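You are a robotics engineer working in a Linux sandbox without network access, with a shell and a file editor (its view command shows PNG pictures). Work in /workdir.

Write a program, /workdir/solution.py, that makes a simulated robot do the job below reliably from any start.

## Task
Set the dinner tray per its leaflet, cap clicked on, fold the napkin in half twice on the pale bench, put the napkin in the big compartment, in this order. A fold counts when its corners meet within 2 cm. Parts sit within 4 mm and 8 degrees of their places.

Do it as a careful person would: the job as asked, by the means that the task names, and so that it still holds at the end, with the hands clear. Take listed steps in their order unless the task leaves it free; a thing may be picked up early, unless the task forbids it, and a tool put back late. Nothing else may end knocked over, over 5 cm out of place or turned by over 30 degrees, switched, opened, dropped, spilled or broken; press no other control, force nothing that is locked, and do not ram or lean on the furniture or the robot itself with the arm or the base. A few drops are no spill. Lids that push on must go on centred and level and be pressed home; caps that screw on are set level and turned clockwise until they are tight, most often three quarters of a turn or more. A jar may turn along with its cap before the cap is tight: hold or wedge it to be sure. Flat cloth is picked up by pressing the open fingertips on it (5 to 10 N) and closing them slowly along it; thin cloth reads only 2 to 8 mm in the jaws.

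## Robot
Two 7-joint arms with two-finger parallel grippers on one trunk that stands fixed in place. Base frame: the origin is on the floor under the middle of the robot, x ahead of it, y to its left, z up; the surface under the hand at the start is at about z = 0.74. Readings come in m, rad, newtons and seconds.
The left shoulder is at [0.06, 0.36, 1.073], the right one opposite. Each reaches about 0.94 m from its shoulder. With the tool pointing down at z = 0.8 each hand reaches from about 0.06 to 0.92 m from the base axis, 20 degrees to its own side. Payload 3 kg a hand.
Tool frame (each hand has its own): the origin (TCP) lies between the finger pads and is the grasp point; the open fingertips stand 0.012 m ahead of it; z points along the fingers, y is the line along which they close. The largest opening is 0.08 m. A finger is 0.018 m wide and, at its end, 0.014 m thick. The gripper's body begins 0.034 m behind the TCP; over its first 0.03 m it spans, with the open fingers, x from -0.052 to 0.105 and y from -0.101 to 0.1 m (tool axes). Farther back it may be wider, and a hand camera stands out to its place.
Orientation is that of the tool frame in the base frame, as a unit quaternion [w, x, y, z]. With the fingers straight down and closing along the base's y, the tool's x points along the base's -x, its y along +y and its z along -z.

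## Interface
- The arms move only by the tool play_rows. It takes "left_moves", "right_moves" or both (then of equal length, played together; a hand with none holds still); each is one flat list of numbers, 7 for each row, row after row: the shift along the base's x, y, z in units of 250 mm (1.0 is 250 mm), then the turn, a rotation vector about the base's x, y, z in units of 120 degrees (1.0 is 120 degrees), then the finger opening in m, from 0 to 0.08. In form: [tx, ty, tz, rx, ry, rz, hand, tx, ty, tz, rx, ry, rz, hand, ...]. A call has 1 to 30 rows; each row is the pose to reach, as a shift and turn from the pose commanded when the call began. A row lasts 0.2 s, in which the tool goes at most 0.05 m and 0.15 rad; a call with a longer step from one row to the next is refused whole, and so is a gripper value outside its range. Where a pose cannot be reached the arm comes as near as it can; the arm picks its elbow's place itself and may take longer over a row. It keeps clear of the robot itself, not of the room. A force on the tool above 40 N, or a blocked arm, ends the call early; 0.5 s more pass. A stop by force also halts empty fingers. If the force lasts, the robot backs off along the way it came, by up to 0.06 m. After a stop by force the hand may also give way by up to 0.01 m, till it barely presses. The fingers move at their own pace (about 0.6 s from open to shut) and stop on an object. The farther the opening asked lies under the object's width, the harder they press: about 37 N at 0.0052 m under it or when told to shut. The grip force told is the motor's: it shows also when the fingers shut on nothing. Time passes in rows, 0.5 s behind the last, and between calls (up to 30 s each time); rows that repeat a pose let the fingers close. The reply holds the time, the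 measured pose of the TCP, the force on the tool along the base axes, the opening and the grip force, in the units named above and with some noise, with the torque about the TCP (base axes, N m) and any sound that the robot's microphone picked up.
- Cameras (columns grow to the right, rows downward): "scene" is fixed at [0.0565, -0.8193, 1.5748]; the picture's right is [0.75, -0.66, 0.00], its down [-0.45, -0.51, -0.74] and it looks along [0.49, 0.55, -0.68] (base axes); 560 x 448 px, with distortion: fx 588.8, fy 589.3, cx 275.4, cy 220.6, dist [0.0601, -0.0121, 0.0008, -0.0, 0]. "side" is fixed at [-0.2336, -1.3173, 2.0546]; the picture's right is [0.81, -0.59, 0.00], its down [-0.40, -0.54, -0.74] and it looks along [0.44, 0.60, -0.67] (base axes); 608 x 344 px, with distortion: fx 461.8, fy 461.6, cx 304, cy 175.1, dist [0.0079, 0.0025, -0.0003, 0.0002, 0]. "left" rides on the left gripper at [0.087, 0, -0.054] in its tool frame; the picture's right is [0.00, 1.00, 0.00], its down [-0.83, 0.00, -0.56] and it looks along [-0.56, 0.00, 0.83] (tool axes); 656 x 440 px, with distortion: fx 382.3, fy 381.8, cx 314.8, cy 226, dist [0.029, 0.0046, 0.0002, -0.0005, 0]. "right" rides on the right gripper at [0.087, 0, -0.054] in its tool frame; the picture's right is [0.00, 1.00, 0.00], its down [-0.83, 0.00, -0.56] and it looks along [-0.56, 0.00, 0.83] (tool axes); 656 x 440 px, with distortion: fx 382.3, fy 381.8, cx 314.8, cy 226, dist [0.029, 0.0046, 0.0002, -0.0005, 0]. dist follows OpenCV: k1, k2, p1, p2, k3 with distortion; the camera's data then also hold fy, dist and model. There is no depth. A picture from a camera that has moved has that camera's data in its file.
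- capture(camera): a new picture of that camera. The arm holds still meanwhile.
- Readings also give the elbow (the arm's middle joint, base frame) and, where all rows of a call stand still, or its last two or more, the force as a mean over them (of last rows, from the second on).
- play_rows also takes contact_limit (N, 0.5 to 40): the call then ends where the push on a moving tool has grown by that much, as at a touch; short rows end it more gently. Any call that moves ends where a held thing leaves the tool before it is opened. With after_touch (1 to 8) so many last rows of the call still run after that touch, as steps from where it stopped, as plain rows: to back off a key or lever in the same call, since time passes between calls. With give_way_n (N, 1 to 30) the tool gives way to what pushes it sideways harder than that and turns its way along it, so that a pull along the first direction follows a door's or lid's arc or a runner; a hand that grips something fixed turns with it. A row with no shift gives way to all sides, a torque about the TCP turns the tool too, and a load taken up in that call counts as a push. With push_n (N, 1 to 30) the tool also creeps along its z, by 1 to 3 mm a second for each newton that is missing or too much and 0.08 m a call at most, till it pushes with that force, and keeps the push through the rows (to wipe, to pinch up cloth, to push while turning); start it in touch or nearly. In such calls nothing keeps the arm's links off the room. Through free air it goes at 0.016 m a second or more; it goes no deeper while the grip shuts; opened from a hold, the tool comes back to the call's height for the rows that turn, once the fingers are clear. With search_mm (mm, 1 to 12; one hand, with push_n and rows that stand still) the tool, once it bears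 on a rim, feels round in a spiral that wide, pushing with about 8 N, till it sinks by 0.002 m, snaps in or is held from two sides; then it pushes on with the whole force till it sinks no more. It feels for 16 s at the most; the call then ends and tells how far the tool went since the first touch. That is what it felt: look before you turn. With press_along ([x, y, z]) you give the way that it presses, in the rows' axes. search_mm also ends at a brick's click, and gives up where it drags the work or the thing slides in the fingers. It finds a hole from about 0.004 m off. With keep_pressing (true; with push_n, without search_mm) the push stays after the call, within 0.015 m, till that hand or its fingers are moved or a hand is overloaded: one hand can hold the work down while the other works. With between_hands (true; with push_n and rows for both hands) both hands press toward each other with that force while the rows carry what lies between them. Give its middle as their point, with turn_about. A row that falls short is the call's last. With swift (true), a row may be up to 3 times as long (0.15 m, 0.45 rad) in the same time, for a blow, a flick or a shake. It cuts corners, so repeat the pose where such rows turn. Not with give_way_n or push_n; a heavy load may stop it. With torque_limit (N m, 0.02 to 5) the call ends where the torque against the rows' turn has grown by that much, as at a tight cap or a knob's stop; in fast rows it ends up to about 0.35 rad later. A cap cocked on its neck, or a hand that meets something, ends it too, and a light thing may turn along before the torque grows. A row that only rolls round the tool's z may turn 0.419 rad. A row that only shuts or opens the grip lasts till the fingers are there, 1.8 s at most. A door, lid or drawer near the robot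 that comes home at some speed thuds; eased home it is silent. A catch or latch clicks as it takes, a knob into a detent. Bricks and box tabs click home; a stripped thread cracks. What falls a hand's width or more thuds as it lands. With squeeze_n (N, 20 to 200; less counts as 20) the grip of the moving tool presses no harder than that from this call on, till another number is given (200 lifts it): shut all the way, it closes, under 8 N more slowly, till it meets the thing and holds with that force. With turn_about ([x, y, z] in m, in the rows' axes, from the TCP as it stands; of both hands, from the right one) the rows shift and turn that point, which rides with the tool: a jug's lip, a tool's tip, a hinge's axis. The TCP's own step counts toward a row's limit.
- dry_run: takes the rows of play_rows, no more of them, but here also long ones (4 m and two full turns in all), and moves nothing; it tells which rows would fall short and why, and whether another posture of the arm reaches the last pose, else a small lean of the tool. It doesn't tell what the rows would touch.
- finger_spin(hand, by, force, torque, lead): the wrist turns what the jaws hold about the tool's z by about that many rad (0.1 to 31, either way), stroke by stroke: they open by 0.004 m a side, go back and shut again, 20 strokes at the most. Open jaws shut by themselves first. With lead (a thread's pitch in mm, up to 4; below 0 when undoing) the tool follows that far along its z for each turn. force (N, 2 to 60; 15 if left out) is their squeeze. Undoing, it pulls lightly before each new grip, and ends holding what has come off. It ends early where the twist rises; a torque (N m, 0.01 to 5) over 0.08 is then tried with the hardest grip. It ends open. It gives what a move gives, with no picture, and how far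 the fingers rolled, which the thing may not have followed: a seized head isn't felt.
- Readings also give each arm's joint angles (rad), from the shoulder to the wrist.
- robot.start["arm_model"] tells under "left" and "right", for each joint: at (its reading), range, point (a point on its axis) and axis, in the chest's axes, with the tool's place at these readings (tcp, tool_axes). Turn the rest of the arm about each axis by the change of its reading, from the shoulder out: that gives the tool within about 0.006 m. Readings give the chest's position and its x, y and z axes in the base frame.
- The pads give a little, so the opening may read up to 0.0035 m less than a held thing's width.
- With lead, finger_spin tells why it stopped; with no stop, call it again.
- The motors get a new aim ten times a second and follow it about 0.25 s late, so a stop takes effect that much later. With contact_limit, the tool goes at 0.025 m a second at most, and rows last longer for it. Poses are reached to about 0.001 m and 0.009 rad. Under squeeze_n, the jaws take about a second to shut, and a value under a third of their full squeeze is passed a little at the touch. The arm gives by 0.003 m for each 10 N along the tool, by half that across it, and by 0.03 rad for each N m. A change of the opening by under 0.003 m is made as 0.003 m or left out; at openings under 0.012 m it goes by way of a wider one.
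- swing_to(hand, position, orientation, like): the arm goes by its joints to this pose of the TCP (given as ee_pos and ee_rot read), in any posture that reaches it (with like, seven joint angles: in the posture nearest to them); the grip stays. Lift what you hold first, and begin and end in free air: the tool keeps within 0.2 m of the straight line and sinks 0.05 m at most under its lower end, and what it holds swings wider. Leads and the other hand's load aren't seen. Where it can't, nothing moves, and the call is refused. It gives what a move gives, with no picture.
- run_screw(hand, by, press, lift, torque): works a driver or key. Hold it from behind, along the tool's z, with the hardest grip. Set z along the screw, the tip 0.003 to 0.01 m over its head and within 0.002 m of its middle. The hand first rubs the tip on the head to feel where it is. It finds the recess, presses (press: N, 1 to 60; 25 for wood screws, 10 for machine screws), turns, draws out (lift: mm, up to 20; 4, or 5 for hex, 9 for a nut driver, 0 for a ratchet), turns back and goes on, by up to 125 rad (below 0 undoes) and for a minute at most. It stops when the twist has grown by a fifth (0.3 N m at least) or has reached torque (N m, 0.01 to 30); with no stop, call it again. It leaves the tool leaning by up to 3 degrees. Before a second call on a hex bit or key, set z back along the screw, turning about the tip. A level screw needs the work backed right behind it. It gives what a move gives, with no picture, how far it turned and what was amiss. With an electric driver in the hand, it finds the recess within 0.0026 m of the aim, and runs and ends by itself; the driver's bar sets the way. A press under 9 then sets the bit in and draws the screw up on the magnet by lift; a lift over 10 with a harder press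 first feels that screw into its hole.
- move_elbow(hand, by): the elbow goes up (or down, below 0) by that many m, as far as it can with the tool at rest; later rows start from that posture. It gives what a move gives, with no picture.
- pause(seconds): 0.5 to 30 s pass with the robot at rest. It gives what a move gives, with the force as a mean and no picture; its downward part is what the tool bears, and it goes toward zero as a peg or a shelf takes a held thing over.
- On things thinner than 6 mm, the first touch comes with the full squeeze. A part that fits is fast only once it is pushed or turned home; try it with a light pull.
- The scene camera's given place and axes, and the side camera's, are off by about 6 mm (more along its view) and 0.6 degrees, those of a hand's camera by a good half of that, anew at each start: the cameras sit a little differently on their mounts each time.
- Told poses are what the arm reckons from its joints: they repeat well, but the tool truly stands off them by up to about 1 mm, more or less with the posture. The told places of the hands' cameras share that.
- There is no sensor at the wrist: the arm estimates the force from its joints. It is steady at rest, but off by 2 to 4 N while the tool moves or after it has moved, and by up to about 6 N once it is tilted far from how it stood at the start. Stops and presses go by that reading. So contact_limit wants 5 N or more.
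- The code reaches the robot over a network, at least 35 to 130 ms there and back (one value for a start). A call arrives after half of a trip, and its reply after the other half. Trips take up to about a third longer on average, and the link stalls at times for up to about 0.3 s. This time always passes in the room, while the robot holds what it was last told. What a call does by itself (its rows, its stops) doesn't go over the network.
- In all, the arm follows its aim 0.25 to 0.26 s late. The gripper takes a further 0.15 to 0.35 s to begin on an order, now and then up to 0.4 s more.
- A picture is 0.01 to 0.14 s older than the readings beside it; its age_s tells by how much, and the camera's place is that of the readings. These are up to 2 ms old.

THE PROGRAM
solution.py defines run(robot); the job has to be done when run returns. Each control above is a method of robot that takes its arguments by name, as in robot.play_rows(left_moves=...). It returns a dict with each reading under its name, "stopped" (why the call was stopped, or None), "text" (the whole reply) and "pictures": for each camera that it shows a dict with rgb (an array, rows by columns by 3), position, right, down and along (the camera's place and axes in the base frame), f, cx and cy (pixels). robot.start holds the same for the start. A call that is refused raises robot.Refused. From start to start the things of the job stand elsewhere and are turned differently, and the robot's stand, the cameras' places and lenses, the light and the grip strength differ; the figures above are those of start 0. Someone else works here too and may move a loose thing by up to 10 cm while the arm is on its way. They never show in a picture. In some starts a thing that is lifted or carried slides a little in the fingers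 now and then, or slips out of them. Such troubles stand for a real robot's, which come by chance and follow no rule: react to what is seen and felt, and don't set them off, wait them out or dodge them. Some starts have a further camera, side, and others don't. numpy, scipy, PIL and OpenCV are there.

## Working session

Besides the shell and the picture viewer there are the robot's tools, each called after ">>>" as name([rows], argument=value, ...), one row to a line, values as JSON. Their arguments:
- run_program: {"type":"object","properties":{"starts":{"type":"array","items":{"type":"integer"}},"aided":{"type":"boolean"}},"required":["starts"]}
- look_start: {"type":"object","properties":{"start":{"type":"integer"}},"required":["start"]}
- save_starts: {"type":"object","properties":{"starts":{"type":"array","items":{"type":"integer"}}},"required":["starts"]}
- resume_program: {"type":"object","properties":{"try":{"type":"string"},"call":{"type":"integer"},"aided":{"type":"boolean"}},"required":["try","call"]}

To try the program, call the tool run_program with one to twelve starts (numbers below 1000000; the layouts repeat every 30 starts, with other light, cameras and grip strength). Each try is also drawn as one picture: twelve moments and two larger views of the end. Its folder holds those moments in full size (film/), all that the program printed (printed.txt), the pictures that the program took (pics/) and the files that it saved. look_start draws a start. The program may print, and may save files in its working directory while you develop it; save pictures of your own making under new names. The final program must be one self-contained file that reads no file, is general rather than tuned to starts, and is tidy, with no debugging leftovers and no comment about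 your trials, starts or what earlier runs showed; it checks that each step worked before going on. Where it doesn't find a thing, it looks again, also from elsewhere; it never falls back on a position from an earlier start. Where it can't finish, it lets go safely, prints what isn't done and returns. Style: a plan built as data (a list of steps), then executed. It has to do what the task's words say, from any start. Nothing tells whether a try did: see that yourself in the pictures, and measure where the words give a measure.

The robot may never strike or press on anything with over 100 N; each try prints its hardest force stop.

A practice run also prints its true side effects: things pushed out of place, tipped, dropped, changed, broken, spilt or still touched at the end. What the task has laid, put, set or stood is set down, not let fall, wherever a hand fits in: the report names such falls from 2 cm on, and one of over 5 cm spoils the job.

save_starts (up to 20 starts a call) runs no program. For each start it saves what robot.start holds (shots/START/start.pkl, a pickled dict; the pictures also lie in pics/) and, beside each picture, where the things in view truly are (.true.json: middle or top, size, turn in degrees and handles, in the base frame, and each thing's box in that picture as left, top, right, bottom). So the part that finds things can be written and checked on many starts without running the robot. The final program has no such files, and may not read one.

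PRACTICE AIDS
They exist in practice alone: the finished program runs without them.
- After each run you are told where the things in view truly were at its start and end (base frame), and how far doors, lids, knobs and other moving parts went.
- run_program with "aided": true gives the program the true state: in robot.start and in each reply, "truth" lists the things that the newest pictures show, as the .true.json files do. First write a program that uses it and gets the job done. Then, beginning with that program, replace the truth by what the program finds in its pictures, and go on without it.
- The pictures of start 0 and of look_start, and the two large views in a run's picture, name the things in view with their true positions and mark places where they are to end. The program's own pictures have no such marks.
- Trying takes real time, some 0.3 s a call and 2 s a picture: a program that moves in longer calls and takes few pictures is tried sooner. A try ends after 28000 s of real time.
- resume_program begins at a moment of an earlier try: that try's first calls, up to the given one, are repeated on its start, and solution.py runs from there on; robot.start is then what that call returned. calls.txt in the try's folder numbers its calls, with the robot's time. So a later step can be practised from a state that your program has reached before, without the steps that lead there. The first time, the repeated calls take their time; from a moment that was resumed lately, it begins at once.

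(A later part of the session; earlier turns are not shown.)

```bash
cd /workdir; wc -l src/*.py; cat src/i_fold.py
```

```text
   90 src/a_base.py
  135 src/b_arms.py
  197 src/c_view.py
   89 src/d_things.py
  162 src/e_parts.py
  141 src/f_job.py
  361 src/g_tray.py
   77 src/h_cloth.py
  345 src/i_fold.py
   46 src/z_plan.py
 1643 total
# ---------------------------------------------------------------- handling the napkin

SPREAD, SMOOTH, FOLDED_ONCE, FOLDED_TWICE = "spread", "smooth", "folded once", "folded twice"
CREASED, PRESSED, STOWED = "creased", "pressed", "stowed"
INSET = 0.02                # how far from both its edges a corner is pinched
HOLD_SPAN = 0.256           # between the hands that hold two such corners
END_BITE, END_PUSH, END_TILTS, STOW_BITE = 0.046, 14, (1.5, 3.2), 0.047


def abreast(middle, span, yaws, angle=90.0, pitches=(0, 0), opening=None):
    """Waypoints for both hands' fingertips, the left one at this bearing from the right one; the yaws hold for 90."""
    half = at(heading(angle), 0) * span / 2
    return {hand: tips_at(np.add(middle, sign * half), down(angle - 90 + yaw, pitch), opening)
            for hand, sign, yaw, pitch in zip(HANDS, (1, -1), yaws, pitches)}


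def line_of_hands(arms):
    """The middle between both hands' fingertips, their span, and the left one's bearing from the right one."""
    left, right = (arms.tips(hand)[:2] for hand in HANDS)
    return (left + right) / 2, norm(left - right), bearing(left - right) % 360


def leaflet_foot(job, *ys):
    return min(job.leaflet[0] - (y - job.leaflet[1]) * math.tan(math.radians(job.leaflet[2])) for y in ys)


def free_bench(job):
    """The least and the greatest y between the two trays."""
    return placed(rectangle(*TRAY_SIZE), job.tray)[:, 1].max(), placed(rectangle(*PREP_SIZE), job.prep)[:, 1].min()


def step_aside(arms, worker):
    """Takes the other hand out of the way of the one that is to work."""
    other = "left" if worker == "right" else "right"
    if norm(arms.pos(other) - PARKED[other][0]) > 0.1:
        arms.travel(**{other: PARKED[other]})


def has_cloth(arms, hand):
    return 0.0012 < arms.opening(hand) < 0.013


def keep_hold(arms, *hands):
    if not all(has_cloth(arms, hand) for hand in hands):
        raise Failed("the napkin has slipped")


def jaws_at(grips, opening, gap, z, tilt=0.0):
    """Waypoints for the hands of grips, {hand: (spot, rotation, outward)}, as they shut from an opening to a gap.

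    Given an outward way, the inner finger stays and the outer one, tilted down on the bench, scoops up the edge."""
    return {hand: tips_at(at(spot - np.multiply(outward, opening - max(gap, 0.003)) / 2, z),
                          Rotation.from_rotvec(at(left_of(outward), 0) * tilt, degrees=True) * rotation, gap)
            for hand, (spot, rotation, outward) in grips.items()}


def pinch(arms, grips, opening, push=12, step=0.004, tilts=(0, 0)):
    """Presses the open fingers on the cloth and shuts them."""
    def poses(gap, z=BENCH + 0.0062):
        return jaws_at(grips, opening, gap, z, np.interp(gap, (0.012, opening), tilts[::-1]))

    for _ in range(2):
        arms.go(poses(opening, BENCH + 0.05), poses(opening, BENCH + 0.025), speed=0.06, squeeze_n=200)
        arms.go(poses(opening), speed=0.06)
        rows = [poses(gap) for gap in np.r_[[opening] * 6, np.arange(opening - step, 0.0119, -step), 0.006, 0, 0, 0]]
        arms.follow({hand: [row[hand] for row in rows] for hand in grips}, push_n=push, press_along=[0, 0, -1])
        arms.follow({hand: [(None, None, 0.0), (arms.pos(hand) + 0.008 * UP,)] for hand in grips}, speed=0.06)
        grips = {hand: grip for hand, grip in grips.items() if not has_cloth(arms, hand)}
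        if not grips:
            return
    raise Failed("the fingers did not get hold of the napkin")


def release(arms, grips, opening, z):
    """Undoes a scoop with the fingertips at this height, so that the edge unrolls outward."""
    gaps = np.r_[0, np.arange(0.014, opening, 0.008), opening]
    arms.go(*[jaws_at(grips, opening, gap, z) for gap in gaps], jaws_at(grips, opening, opening, z + 0.05), speed=0.06)


def iron(arms, hand, end, outward, yaw):
    """Holds the cloth down with one finger while the other, as the jaws open, smooths it out as far as this spot."""
    grips, first = {hand: (end - outward * WIDE / 2, down(yaw), outward)}, 0.016
    arms.go(*[jaws_at(grips, WIDE, first, BENCH + z, -1.5) for z in (0.04, 0.008)], speed=0.08)
    gaps = np.r_[[first] * 5, np.arange(first, WIDE, 0.006), WIDE, WIDE]
    arms.move(hand, *[jaws_at(grips, WIDE, gap, BENCH + 0.008, -1.5)[hand] for gap in gaps], push_n=10, press_along=[0, 0, -1])
    arms.go(jaws_at(grips, WIDE, WIDE, BENCH + 0.04), speed=0.08)


def dab(arms, spots, yaw):
    """Presses the shut left fingertips on spot after spot."""
    arms.travel(left=tips_at(at(spots[0], BENCH + 0.06), down(yaw), 0.0))
    arms.go(*[{"left": tips_at(at(spot, BENCH + z), down(yaw))} for spot in spots for z in (0.035, 0.0015, 0.0015, 0.035)],
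            speed=0.09)


def stroke(arms, hand, start, end, yaw=0):
    """Presses the shut fingertips on the cloth and draws it along."""
    arms.travel(**{hand: tips_at(at(start, BENCH + 0.015), down(yaw), 0.0)})
    arms.move(hand, *[tips_at(at(spot, BENCH - 0.0005), down(yaw)) for spot in (start, start, end, end)], speed=0.04)
    arms.rise(hand, 0.06)


def take_corner(job, hand, corner, inward, yaw):
    """Pinches across a corner, turned from the yaw given as little as keeps the fingers off the trays."""
    spot, tips = corner + INSET * math.sqrt(2) * heading(inward), hand_underside(0.04)
    turn = min((0, -10, 10, -20, 20, -30, 30),
               key=lambda turn: job.floor(placed(tips[tips[:, 2] < 0], (*spot, yaw + turn)), 0.002).max())
    job.arms.travel(**{hand: tips_at(at(spot, BENCH + 0.09), down(yaw + turn), 0.04)})
    pinch(job.arms, {hand: (spot, down(yaw + turn), np.zeros(2))}, 0.04)


def take_edge(job):
    """Draws out the corner that sticks out of the heap, till the next one shows, and takes both."""
    arms, heap = job.arms, see_napkin(job, "left", 0.32)
    corner = heap.outermost(DIAGONALS[NEAR_RIGHT])
    goal = np.array([corner[0] + 0.025, heap.points[:, 1].max() - 0.285])
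    if norm(corner - SHOULDER["right"]) > 0.778:
        stroke(arms, "left", corner + (0.018, 0.014), goal + (-0.012, 0.025))
        corner = goal + (-0.03, 0.011)
    step_aside(arms, "right")
    view = job.look("right", tips_at(at(corner + INSET, BENCH + 0.09), down(25), WIDE))
    corner = Cloth(view, lambda points: norm(points - corner) < 0.11).outermost(DIAGONALS[NEAR_RIGHT])
    take_corner(job, "right", corner, 49, 25)
    arms.go({"right": (at(arms.pos("right"), BENCH + 0.047),)}, {"right": tips_at(at(goal, BENCH + 0.03), down(0))},
            speed=0.12)
    keep_hold(arms, "right")
    above = looking_at(heap.corners[NEAR_LEFT], 0.30, -45, 25)
    corner = Cloth(job.look("left", above), on_bench(job)).outermost(DIAGONALS[NEAR_LEFT])
    inward = bearing(goal - INSET - corner) + 45
    stroke(arms, "left", *placed(((0.043, -0.02), (0.07, -0.02)), (*corner, inward + 45)))     # uncurls the corner
    corner = Cloth(job.look("left", above), on_bench(job)).outermost(DIAGONALS[NEAR_LEFT])
    inward = bearing(goal - INSET - corner) + 45
    take_corner(job, "left", corner - 0.002 * heading(inward), inward, inward)


def spare_depth(job):
    """How much farther from the bench's edge than needs be the leaflet lets the napkin lie."""
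    return np.clip(leaflet_foot(job, *free_bench(job)) - job.edge - 0.40, 0, 0.015)


def spread(job, _):
    """Lifts the napkin by two corners and lays it out toward the robot, between the trays."""
    arms = job.arms
    take_edge(job)
    middle, span, angle = line_of_hands(arms)
    x, y = job.edge + spare_depth(job), free_bench(job)[0] + 0.193
    reach = SHOULDER["left"][0] + math.sqrt(0.77 ** 2 - (SHOULDER["left"][1] - y - HOLD_SPAN / 2) ** 2)
    far = min(reach, leaflet_foot(job, y - 0.16, y + 0.16) + 0.01) - x

    def held(ahead, z, yaw=20, opening=None):
        return abreast((x + ahead, y, z), HOLD_SPAN, (-45, yaw), opening=opening)

    arms.go({hand: (at(arms.pos(hand), BENCH + 0.065),) for hand in HANDS},
            abreast(at(middle, 0.91), HOLD_SPAN, (-45, 10), angle),
            abreast(at(middle - (0.04, 0.06), 1.07), HOLD_SPAN, (-45, 20), (angle + 90) / 2),
            abreast((x + 0.2, y + 0.16, 1.07), HOLD_SPAN, (-45, 20)), held(0.2, 1.07), held(far, 1.06), speed=0.15)
    keep_hold(arms, *HANDS)
    job.napkin = np.array([x + 0.17, y])
    arms.go(held(far - 0.008, 1.02), held(0.225, 0.90), held(0.14, 0.825, -15), held(0.09, 0.80, -15),
            held(0.083, 0.765, -15), held(0.06, 0.747, -15), speed=0.1)
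    arms.go(*[held(0.06 - gap / 5, 0.747, -15, gap) for gap in (0.014, 0.022, 0.03, 0.04, 0.04)],
            held(0.054, 0.775, -15), held(0.074, 0.81, -15), held(0.115, 0.88, -15), speed=0.1)


def overlook(job, height, z=CLOTH):
    """Has the right camera look at the napkin, with the left hand out of the way."""
    step_aside(job.arms, "right")
    job.cloth = see_napkin(job, "right", height, z)
    return job.cloth


def check_spread(job, result):
    cloth = overlook(job, 0.42)
    if cloth.area > 0.7 * NAPKIN ** 2:
        job.done.add(result)


def smooth(job, _):
    """Strokes the corners that fall short outward with the shut left fingertips, which pulls out the pleats."""
    arms, cloth = job.arms, job.cloth
    step_aside(arms, "left")
    for near, far, yaw, aside in ((NEAR_LEFT, FAR_LEFT, 0, 0.010), (NEAR_RIGHT, FAR_RIGHT, -90, -0.018)):
        start = cloth.corners[near] - 0.017 * placed(DIAGONALS[near], (0, 0, cloth.yaw))
        short = NAPKIN - 0.004 - norm(cloth.corners[far] - cloth.corners[near])
        stroke(arms, "left", start, start + (-np.clip(short, 0.010, 0.035), aside), yaw)


def check_smooth(job, result):
    cloth = overlook(job, 0.42)
    if min(norm(np.subtract(*cloth.middle_line())), cloth.sides[NEAR_LEFT]) > 0.3:
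        job.done.add(result)


def fold_once(job, _):
    """Pinches up the middle line, lifts till both halves hang, and lays them down along it toward the dinner tray."""
    arms, (near, far), opening = job.arms, job.cloth.middle_line(), 0.045
    ahead = unit(far - near)
    near, far = near + 0.008 * ahead, far - 0.02 * ahead
    middle, span, angle = (near + far) / 2, norm(far - near), bearing(ahead) + 180
    arms.travel(left=tips_at(at(near + (0.07, 0.25), 0.92), down(0), opening),
                right=tips_at(at(far - (0.02, 0.08), 0.92), down(0), opening))
    arms.go(abreast(at(middle, 0.82), span, (-90, -90), angle))
    pinch(arms, {hand: (spot, down(angle - 180), np.zeros(2)) for hand, spot in zip(HANDS, (near, far))},
          opening, 14, 0.008)
    x, y, drop = job.edge + 0.172 + spare_depth(job), free_bench(job)[1] - 0.03, (NAPKIN - opening) / 2
    taut = min(span + 0.006, 0.292)
    back = np.clip(x + 0.239 - leaflet_foot(job, y - 0.04, y - 0.18), 0, 0.058)     # room for the second fold

    def held(along, z, back=0.0, gap=None):
        return abreast((x - back, y - along, z), taut, (-90, -90), 180, opening=gap)

    arms.go(abreast(at(middle, 0.80), span, (-90, -90), angle),
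            abreast(at(middle + (0, 0.04), 0.915), taut, (-90, -90), angle), held(0, BENCH + drop + 0.03), speed=0.1)
    keep_hold(arms, *HANDS)
    job.napkin = np.array([x - back, y - 0.11])
    arms.go(held(0.005, BENCH + drop + 0.005), held(drop + 0.015, 0.765), held(drop + 0.024, 0.753),
            held(drop + 0.03, 0.75, back), speed=0.08)
    arms.go(held(drop + 0.03, 0.75, back, 0.025), held(drop + 0.052, 0.755, back), held(drop + 0.052, 0.85, back / 2),
            speed=0.08)
    arms.go({"left": (arms.pos("left") + (0, 0.2, 0.02),)})


def check_fold_once(job, result):
    cloth = overlook(job, 0.38)
    if cloth.sides[FAR_RIGHT] < 0.175:
        job.done.add(result)


def crease(job, _):
    """Presses the fold flat, and the corners at the near end."""
    corners = job.cloth.corners
    near, far = corners[[NEAR_RIGHT, FAR_RIGHT]]
    along = unit(far - near)
    spots = np.linspace(far - 0.018 * along, near + 0.018 * along, 11) + 0.008 * left_of(along)
    step_aside(job.arms, "left")
    dab(job.arms, [*spots, corners[NEAR_LEFT] + 0.016 * along - 0.012 * left_of(along)], bearing(along) - 90)


def check_creased(job, result):
    check_fold_once(job, result)


def left_sees(job, way, within):
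    """The napkin's outermost point this way, as the left camera shows it from where it is."""
    return Cloth(job.look("left"), lambda points: on_bench(job)(points) & within(points)).outermost(way)


def fold_twice(job, _):
    """Scoops up the strip's far end with both hands and lays it back on the near end."""
    arms, corners, bite = job.arms, job.cloth.corners, END_BITE
    outward = unit(corners[[FAR_LEFT, FAR_RIGHT]].mean(0) - corners[[NEAR_LEFT, NEAR_RIGHT]].mean(0))
    across, angle, opening = left_of(outward), bearing(outward) + 90, bite + 0.012
    span, yaws, leans = 0.126, (-90, 90), (-14, -14)
    spare = (corners[FAR_LEFT] - corners[FAR_RIGHT]) @ across - span
    spots = [corners[corner] + share * spare * across + (opening / 2 - bite) * outward
             for corner, share in ((FAR_LEFT, -0.62), (FAR_RIGHT, 0.38))]
    middle = np.mean(spots, 0)
    arms.travel(**abreast(at(middle - (0.03, 0), 0.92), 0.3, yaws, angle, (0, -15), opening))
    arms.go(abreast(at(middle, 0.835), span + 0.01, yaws, angle, leans))
    error = left_sees(job, placed(DIAGONALS[FAR_LEFT], (0, 0, angle - 90)), lambda points: True) - corners[FAR_LEFT]
    grips = {"left": (spots[0], down(angle - 180), outward), "right": (spots[1], down(angle, -17), outward)}
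    pinch(arms, grips, opening, END_PUSH, tilts=END_TILTS)
    middle, span, angle = line_of_hands(arms)
    beside = corners[FAR_LEFT][1] - middle[1]

    def held(xy, z, gap=None):
        return abreast(at(xy, z), span, yaws, 90, leans, gap)

    top = np.array([min(middle[0] + 0.066, leaflet_foot(job, middle[1] - 0.1, middle[1] + 0.1) - 0.015), middle[1]])
    raised = abreast(at(middle - 0.008 * outward, 0.765), span, yaws, angle, (-7, -17))
    arms.go(raised, held(middle - (0.04, 0), 0.80), speed=0.08)
    if (left_sees(job, outward, lambda points: True) - middle) @ outward > 0.005:
        arms.go(raised, speed=0.08)
        release(arms, grips, opening, BENCH + 0.008)
        raise Failed("a layer of the napkin stayed on the bench")
    arms.go(held(middle - (0.01, 0), 0.83), held(top, 0.895), held(top - (0.072, 0), 0.875),
            held(top - (0.122, 0), 0.835), speed=0.08)
    keep_hold(arms, *HANDS)
    free = left_sees(job, DIAGONALS[NEAR_LEFT], lambda points: points[..., 0] < top[0] - 0.13) - error
    if norm(free - top - (-0.195, beside)) > 0.045:
        raise Failed("the napkin's free end does not lie straight")
    swerve = free[1] - corners[NEAR_LEFT][1]        # the hem unrolls farther the way that the hands are moved aside
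    end, job.napkin = free + (-0.001, 0.01 - swerve / 2 - beside), free + (0.08, -0.08)

    def over(ahead, z, gap=None):
        return held(end + (ahead, 0), z, gap)

    arms.go(over(0.073, 0.795), over(0.058, 0.775), speed=0.06)
    arms.go(*[over(0.058, 0.775, 0.05)] * 4)
    arms.go(over(0.078, 0.795), over(0.084, 0.795, 0.0), over(0.084, 0.775), over(0.084, 0.751), over(0.034, 0.751),
            over(0.03, 0.77), speed=0.06)
    arms.go(over(0.03, 0.83, 0.05), speed=0.1)


def check_fold_twice(job, result):
    cloth = overlook(job, 0.28)
    if max(cloth.sides) < 0.185:
        job.done.add(result)


def press_hem(job, _):
    """Presses down the end that was held, from the open corner on, which takes the crease out of it."""
    arms, corners = job.arms, job.cloth.corners
    along = unit(corners[NEAR_RIGHT] - corners[NEAR_LEFT])
    spots = [corners[NEAR_LEFT] + 0.014 * left_of(along) + step * along for step in np.arange(0.014, 0.14, 0.022)]
    rotation = down(bearing(along))
    step_aside(arms, "left")
    arms.travel(left=tips_at(at(spots[0], 0.80), rotation, 0.016))
    for spot in spots[2::-2]:
        iron(arms, "left", spot - 0.02 * left_of(along), -left_of(along), bearing(along))
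    dab(arms, spots + spots[:1], bearing(along))


def check_pressed(job, result):
    check_fold_twice(job, result)


def stow(job, _):
    """Scoops up the folded napkin by its closed corner and draws it over the rim into the compartment."""
    arms, corners, bite = job.arms, job.cloth.corners, STOW_BITE
    along, opening = unit(corners[FAR_RIGHT] - corners[NEAR_RIGHT]), bite + 0.012
    outward, yaw = -left_of(along), bearing(along)
    spot = corners[FAR_RIGHT] - 0.033 * along + (opening / 2 - bite - 0.002) * outward
    arms.travel(right=tips_at(at(spot, 0.84), down(yaw), opening))
    pinch(arms, {"right": (spot, down(yaw), outward)}, opening, tilts=(1.0, 2.5))
    tips, job.napkin = arms.tips("right")[:2], placed(COMPARTMENT, job.tray)

    def held(local, z, turn, gap=None):
        return {"right": tips_at(at(placed(local, job.tray), z), down(job.tray[2] + turn), gap)}

    end = np.add(COMPARTMENT, (0.072, -0.09)) + seen_from(tips, (*corners[FAR_RIGHT], yaw))
    arms.go({"right": tips_at(at(tips, 0.785), down(yaw))}, speed=0.05)
    arms.go(held((0.054, 0.185), 0.785, -20), held((0.049, 0.045), 0.785, -40), held(end + (-0.055, 0.035), 0.785, -30),
            held(end, 0.775, 0), held(end, 0.765, 0), speed=0.08)
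    keep_hold(arms, "right")
    arms.go(*[held(end - (0, gap / 2), 0.765, 0, gap) for gap in np.r_[np.arange(0.014, opening, 0.008), opening]],
            held(end - (0, opening / 2), 0.815, 0), speed=0.06)


def check_stowed(job, result):
    cloth = overlook(job, 0.30, CLOTH + 0.007)
    if np.all(np.abs(seen_from(cloth.points, job.tray) - COMPARTMENT) < np.divide(COMPARTMENT_SIZE, 2) + 0.004):
        job.done.add(result)
```

```bash
cd /workdir; cat src/h_cloth.py src/z_plan.py src/f_job.py; cat dev/x.py
```

```text
# ---------------------------------------------------------------- seeing the napkin

NAPKIN = 0.32               # the length of its side
CLOTH = BENCH + 0.004       # the height at which its edges lie
DIAGONALS = np.array([[-1, 1], [-1, -1], [1, -1], [1, 1]]) / math.sqrt(2)
NEAR_LEFT, NEAR_RIGHT, FAR_RIGHT, FAR_LEFT = range(4)


def disc(size):
    return cv2.getStructuringElement(cv2.MORPH_ELLIPSE, (size, size))


class Cloth:
    """The napkin in one picture: the points that it covers, a mm apart, and its four outermost corners."""

    def __init__(self, view, within, z=CLOTH):
        grid = grid_round(view.on_plane(view.centre, BENCH)[0], 0.33, 0.001)
        yellow = view.from_above(-view.blue * (view.red > 0.05) * (view.red < 0.6), grid, z)
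        body = cv2.morphologyEx(np.uint8((yellow > 0.7) & within(grid)), cv2.MORPH_OPEN, disc(3))
        line = cv2.morphologyEx(view.from_above(-view.blue, grid, z), cv2.MORPH_TOPHAT, disc(7)) > 0.07
        hem = line & (yellow > 0.3) & within(grid) & (cv2.dilate(body, disc(25)) > 0)     # beyond a white stripe
        mask = ndimage.binary_fill_holes(cv2.morphologyEx(body | hem, cv2.MORPH_CLOSE, disc(17)))
        found = patches(cv2.morphologyEx(np.uint8(mask), cv2.MORPH_OPEN, disc(5)), 2500)
        if not found:
            raise Failed("the napkin is not in the picture")
        self.view, self.points = view, grid[found[0]]
        self.whole = view.shows(view.project(at(self.points, z)), 5).all()
        self.area = len(self.points) * 0.001 ** 2
        self.yaw = wrap(cv2.minAreaRect(self.points.astype(np.float32))[2], 90)
        self.corners = np.array([self.outermost(placed(way, (0, 0, self.yaw))) for way in DIAGONALS])
        self.middle = self.corners.mean(0)
        self.sides = norm(np.roll(self.corners, -1, 0) - self.corners)      # from each corner to the next

    def outermost(self, way):
        reach = self.points @ way
        tip = self.points[reach > reach.max() - 0.002].mean(0)
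        return tip + 0.004 * np.asarray(way)

    def centred(self, spot, leftward):
        """A spot near the open napkin's middle line, put right on it by the stripe that runs beside that line."""
        steps = np.arange(-0.026, 0.016, 0.0005)
        grid = spot + steps[:, None, None] * leftward + np.linspace(-0.005, 0.005, 6)[:, None] * left_of(leftward)
        blue = self.view.from_above(self.view.blue, grid, BENCH + 0.002).mean(1)
        white = np.maximum(blue - np.median(blue) - 0.15, 0)
        return spot + (np.average(steps, weights=white) + 0.0045) * leftward if white.max() > 0.15 else spot

    def middle_line(self):
        """The near and the far end of the open napkin's middle line."""
        ahead, spot = heading(self.yaw), self.corners[[NEAR_LEFT, NEAR_RIGHT]].mean(0)
        track = [spot := self.centred(spot + step * ahead, left_of(ahead)) for step in (0.02, 0.07, 0.07, 0.07, 0.055)]
        line = (*track[0], bearing(track[-1] - track[0]))
        along, aside = seen_from(self.points, line).T
        along = along[np.abs(aside) < 0.01]
        return placed(((along.min(), 0), (along.max(), 0)), line)


def on_bench(job):
    return lambda points: points[..., 0] > job.edge + 0.002


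def see_napkin(job, hand, height, z=CLOTH):
    """Looks straight down on the napkin where it was last seen or laid; if it isn't there, all over the bench."""
    spots = [] if job.napkin is None else [job.napkin]
    for spot in spots + [placed(offset, job.prep) for offset in ((0.18, 0.12), (0.05, -0.3), (0.2, -0.1), (0.0, 0.1))]:
        for _ in range(2):
            waypoint = looking_at(spot + (0.125 * height, 0), height, *((-45, 25) if hand == "left" else (0, 34)))
            try:
                cloth = Cloth(job.look(hand, waypoint), on_bench(job), z)
            except Failed:
                break
            job.napkin = spot = cloth.middle
            if cloth.whole:
                return cloth
            height = max(height, 0.43)
    raise Failed("the napkin is nowhere to be seen")


# ---------------------------------------------------------------- the plan

# A step acts, and its check then notes in job.done whether the result is there; it may also strike earlier ones.
Step = namedtuple("Step", "what result act check tries")
PLAN = [
    Step("look round", SURVEYED, lambda job, _: survey(job), None, 3),
    Step("stand the tea cup in its well", CUP_SEAT, fill_seat, check_seat, 6),
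    Step("stand the dipping dish in its well", DISH_SEAT, fill_seat, check_seat, 6),
    Step("put the lid on the cup", LID_SEAT, fill_seat, check_seat, 6),
    Step("stand the vinegar flask in its well", FLASK_SEAT, fill_seat, check_seat, 6),
    Step("click the cap on the flask", CAP_SEAT, fill_seat, check_seat, 6),
    Step("lay the first chopstick in the slot", INNER_STICK_SEAT, fill_seat, check_seat, 6),
    Step("lay the second chopstick in the slot", OUTER_STICK_SEAT, fill_seat, check_seat, 6),
    Step("spread the napkin on the bench", SPREAD, spread, check_spread, 2),
    Step("smooth the napkin", SMOOTH, smooth, check_smooth, 4),
    Step("fold the napkin in half", FOLDED_ONCE, fold_once, check_fold_once, 1),
    Step("crease the fold", CREASED, crease, check_creased, 1),
    Step("fold it in half again", FOLDED_TWICE, fold_twice, check_fold_twice, 4),
    Step("press the fold flat", PRESSED, press_hem, check_pressed, 2),
    Step("put the napkin in the big compartment", STOWED, stow, check_stowed, 1),
]


def attempt(job, action, step):
    """Runs a step's act or check, and tells whether it ran through; if not, the hands let go."""
    try:
        action(job, step.result)
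        return True
    except (Failed, job.arms.robot.Refused) as trouble:
        print(f"{step.what}: {trouble}")
        let_go(job)
        return False


def run(robot):
    job, tried = Job(robot), Counter()
    while open_steps := [step for step in PLAN if step.result not in job.done]:
        step = open_steps[0]
        if tried[step.what] == step.tries:
            print("Not done:", "; ".join(step.what for step in open_steps))
            return
        tried[step.what] += 1
        attempt(job, step.act, step)
        if step.check and not attempt(job, step.check, step):
            attempt(job, step.check, step)
    print("The job is done.")
# ---------------------------------------------------------------- what is known of the scene

class Job:
    def __init__(self, robot):
        self.arms = Arms(robot)
        self.mount = {hand: np.zeros(6) for hand in HANDS}
        self.cast = {}
        self.done = set()       # the results that have been checked and still hold
        self.edge = None        # x of the bench's front edge
        self.leaflet = self.tray = self.prep = None         # poses (x, y, yaw)
        self.loose = {part: [] for part in PARTS}           # poses (middle, tilt, yaw) of parts yet to be set
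        self.offsets = {}       # for each filled seat, how far its part stands off it
        self.in_vain = []       # poses at which a closer look showed nothing
        self.lost_at = None     # where the right hand was when a step last failed
        self.napkin = None      # where the napkin was last seen or laid
        self.cloth = None       # how it lay at the last check

    def look(self, hand, waypoint=None):
        if waypoint is not None:
            self.arms.travel(**{hand: waypoint})
        picture = self.arms.call("capture", camera=hand)["pictures"][hand]
        if hand not in self.cast:
            self.cast[hand] = View(picture).colour_cast()
        return View(picture, self.mount[hand], self.cast[hand], self.arms.opening(hand))

    def seat_pose(self, seat):
        """The pose of the part that sits, or is to sit, in a seat."""
        xy = placed(np.add(seat.spot, self.offsets.get(seat, self.offsets.get(seat.under, 0))), self.tray)
        if seat.part is STICK:
            return np.r_[xy, seat.foot + STICK.radius, 90, self.tray[2] + 90]
        return np.r_[xy, seat.foot + seat.part.height / 2, 0, 0]

    def floor(self, xy, margin=0.0):
        """The height of the bench and the trays at these points, with all that is raised widened by a margin."""
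        z = np.full(xy.shape[:-1], BENCH)
        for pose, relief in ((self.prep, PREP_RELIEF), (self.tray, TRAY_RELIEF)):
            local = seen_from(xy, pose)
            for middle, size, height, raised in relief:
                z[np.all(np.abs(local - middle) < np.divide(size, 2) + raised * margin, -1)] = height
        return z

    def heights(self, xy, margin, without=None):
        """The same with the leaflet and the parts, but for the one at the pose given."""
        behind, aside = np.moveaxis(seen_from(xy, self.leaflet), -1, 0)
        facing = np.abs(aside + LEAFLET_WIDTH / 2) < LEAFLET_WIDTH / 2 + margin
        z = np.maximum(self.floor(xy, margin), BENCH + facing * np.minimum((behind + margin) * LEAFLET_RISE, LEAFLET_HEIGHT))
        things = [(part, pose) for part, poses in self.loose.items() for pose in poses if pose is not without]
        for part, pose in things + [(seat.part, self.seat_pose(seat)) for seat in self.offsets]:
            upright, lying = np.abs(heading(pose[3]))
            along, across = np.abs(np.moveaxis(seen_from(xy, pose[[0, 1, 4]]), -1, 0))
            near = np.hypot(np.maximum(along - lying * part.height / 2, 0), across) < part.radius + margin
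            z = np.maximum(z, near * (pose[2] + upright * part.height / 2 + lying * part.radius))
        return z

    def lowest(self, xy, yaw, underside, margin, without=None):
        """The lowest TCP height at which an upright hand, with these points as its underside, touches nothing."""
        return np.max(self.heights(placed(underside, (xy[0], xy[1], yaw)), margin, without) - underside[:, 2])


def hand_underside(opening):
    """Points of the fingers, knuckles, body and camera of an upright hand at yaw 0, from its TCP."""
    boxes = ((-0.010, 0.010, opening / 2 + 0.015, -TIP), (-0.014, 0.014, opening / 2 + 0.024, 0.012),
             (-0.032, 0.032, 0.101, 0.034), (-0.107, 0.0, 0.024, 0.034))
    faces = [np.meshgrid(np.linspace(near, far, math.ceil((far - near) / 0.007) + 1),
                         np.linspace(-half, half, math.ceil(half / 0.0035) + 1), z) for near, far, half, z in boxes]
    return np.concatenate([np.stack(face, -1).reshape(-1, 3) for face in faces])


def let_go(job):
    """Sets down whatever the hands hold, and takes them up."""
    arms = job.arms
    job.lost_at = arms.pos("right")[:2]
    for hand in HANDS:
        if arms.holds(hand):
            arms.move(hand, (at(arms.pos(hand), BENCH + TIP + 0.004),), speed=0.025, contact_limit=6)
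            arms.move(hand, (None, None, min(WIDE, arms.opening(hand) + 0.012)))
    for hand in HANDS:
        if arms.pos(hand)[2] < SAFE_HEIGHT - 0.01:
            outward = unit(arms.pos(hand)[:2] - SHOULDER[hand])
            arms.rise(hand, 0.04)
            arms.move(hand, (at(arms.pos(hand)[:2] + 0.01 * outward, SAFE_HEIGHT),))


# ---------------------------------------------------------------- the first look round

AHEAD_OF_RIGHT = ((0.56, -0.50), (0.60, -0.25), (0.60, -0.68), (0.52, 0.0))
PARKED = {"left": (np.array([0.45, 0.45, 1.08]), down(0), WIDE), "right": (np.array([0.50, -0.54, 1.07]), down(0), WIDE)}


def look_down_on(job, xy, height=0.30, pitch=15.0, turn=0.0):
    """A picture of a spot by the right hand's camera, from as near as that hand gets."""
    away = np.asarray(xy[:2]) - SHOULDER["right"]
    spot = SHOULDER["right"] + unit(away) * np.clip(norm(away), 0.38, 0.66)
    return job.look("right", looking_at(spot, height, np.clip(bearing(away) - 15, 0, 30) + turn, pitch))


def search_tray(job, spots, colour, size, height, pitch):
    """Looks at spot after spot till a tray shows whole; gives its rough pose and the picture."""
    for spot in spots:
        for _ in range(2):
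            view = look_down_on(job, spot, height, pitch)
            pose, whole = find_box(view, colour(view), size, TRAY_TOP, spot)
            if whole:
                return pose, view
            if pose is None:
                break
            spot = pose[:2] + np.clip(2 * (pose[:2] - spot), -0.04, 0.04)
    raise Failed("a tray is nowhere to be seen")


def find_dinner_tray(job):
    rough, view = search_tray(job, AHEAD_OF_RIGHT, tray_colour, TRAY_SIZE, 0.45, 34)
    job.tray = fit_tray([view], rough, job.mount["right"], 0)[0]
    return view


def survey(job):
    """Finds the trays, the bench's edge and the leaflet, and how the right camera sits on its mount."""
    job.arms.travel(left=PARKED["left"])
    views = [find_dinner_tray(job)]
    for yaw, z in ((-60, 0.94), (30, 0.94), (120, 0.94), (120, 0.86), (30, 0.86), (-60, 0.86)):
        job.arms.go({"right": (at(placed((-0.03, 0), job.tray), z), down(yaw))})
        views.append(job.look("right"))
    tray, mount, traced = fit_tray(views, job.tray, np.zeros(6), 1)
    if traced < 0.55:
        raise Failed("the dinner tray did not keep still")
    job.tray, job.mount["right"] = tray, mount
    job.leaflet = job.edge = None
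    for y in (-0.2, -0.3, -0.1):
        if job.leaflet is None:
            job.leaflet = find_leaflet(job.look("right", looking_at((0.72, y), 0.40, 0, 8)))
        if job.edge is None:
            job.edge = find_bench_edge(job.look("right", looking_at((0.44, y), 0.30, 0, 34)), y)
    if job.leaflet is None or job.edge is None:
        raise Failed("the leaflet or the bench's edge is not to be seen")
    rough, view = search_tray(job, ((0.47, 0.08), (0.50, -0.12), (0.58, 0.1)), prep_colour, PREP_SIZE, 0.36, 15)
    job.prep = fit_prep_tray(view, rough)
    note_parts(job, view)
    job.done.add(SURVEYED)


preset(7)
spy('iron',lambda r,*a: snap('iron','left'))
```

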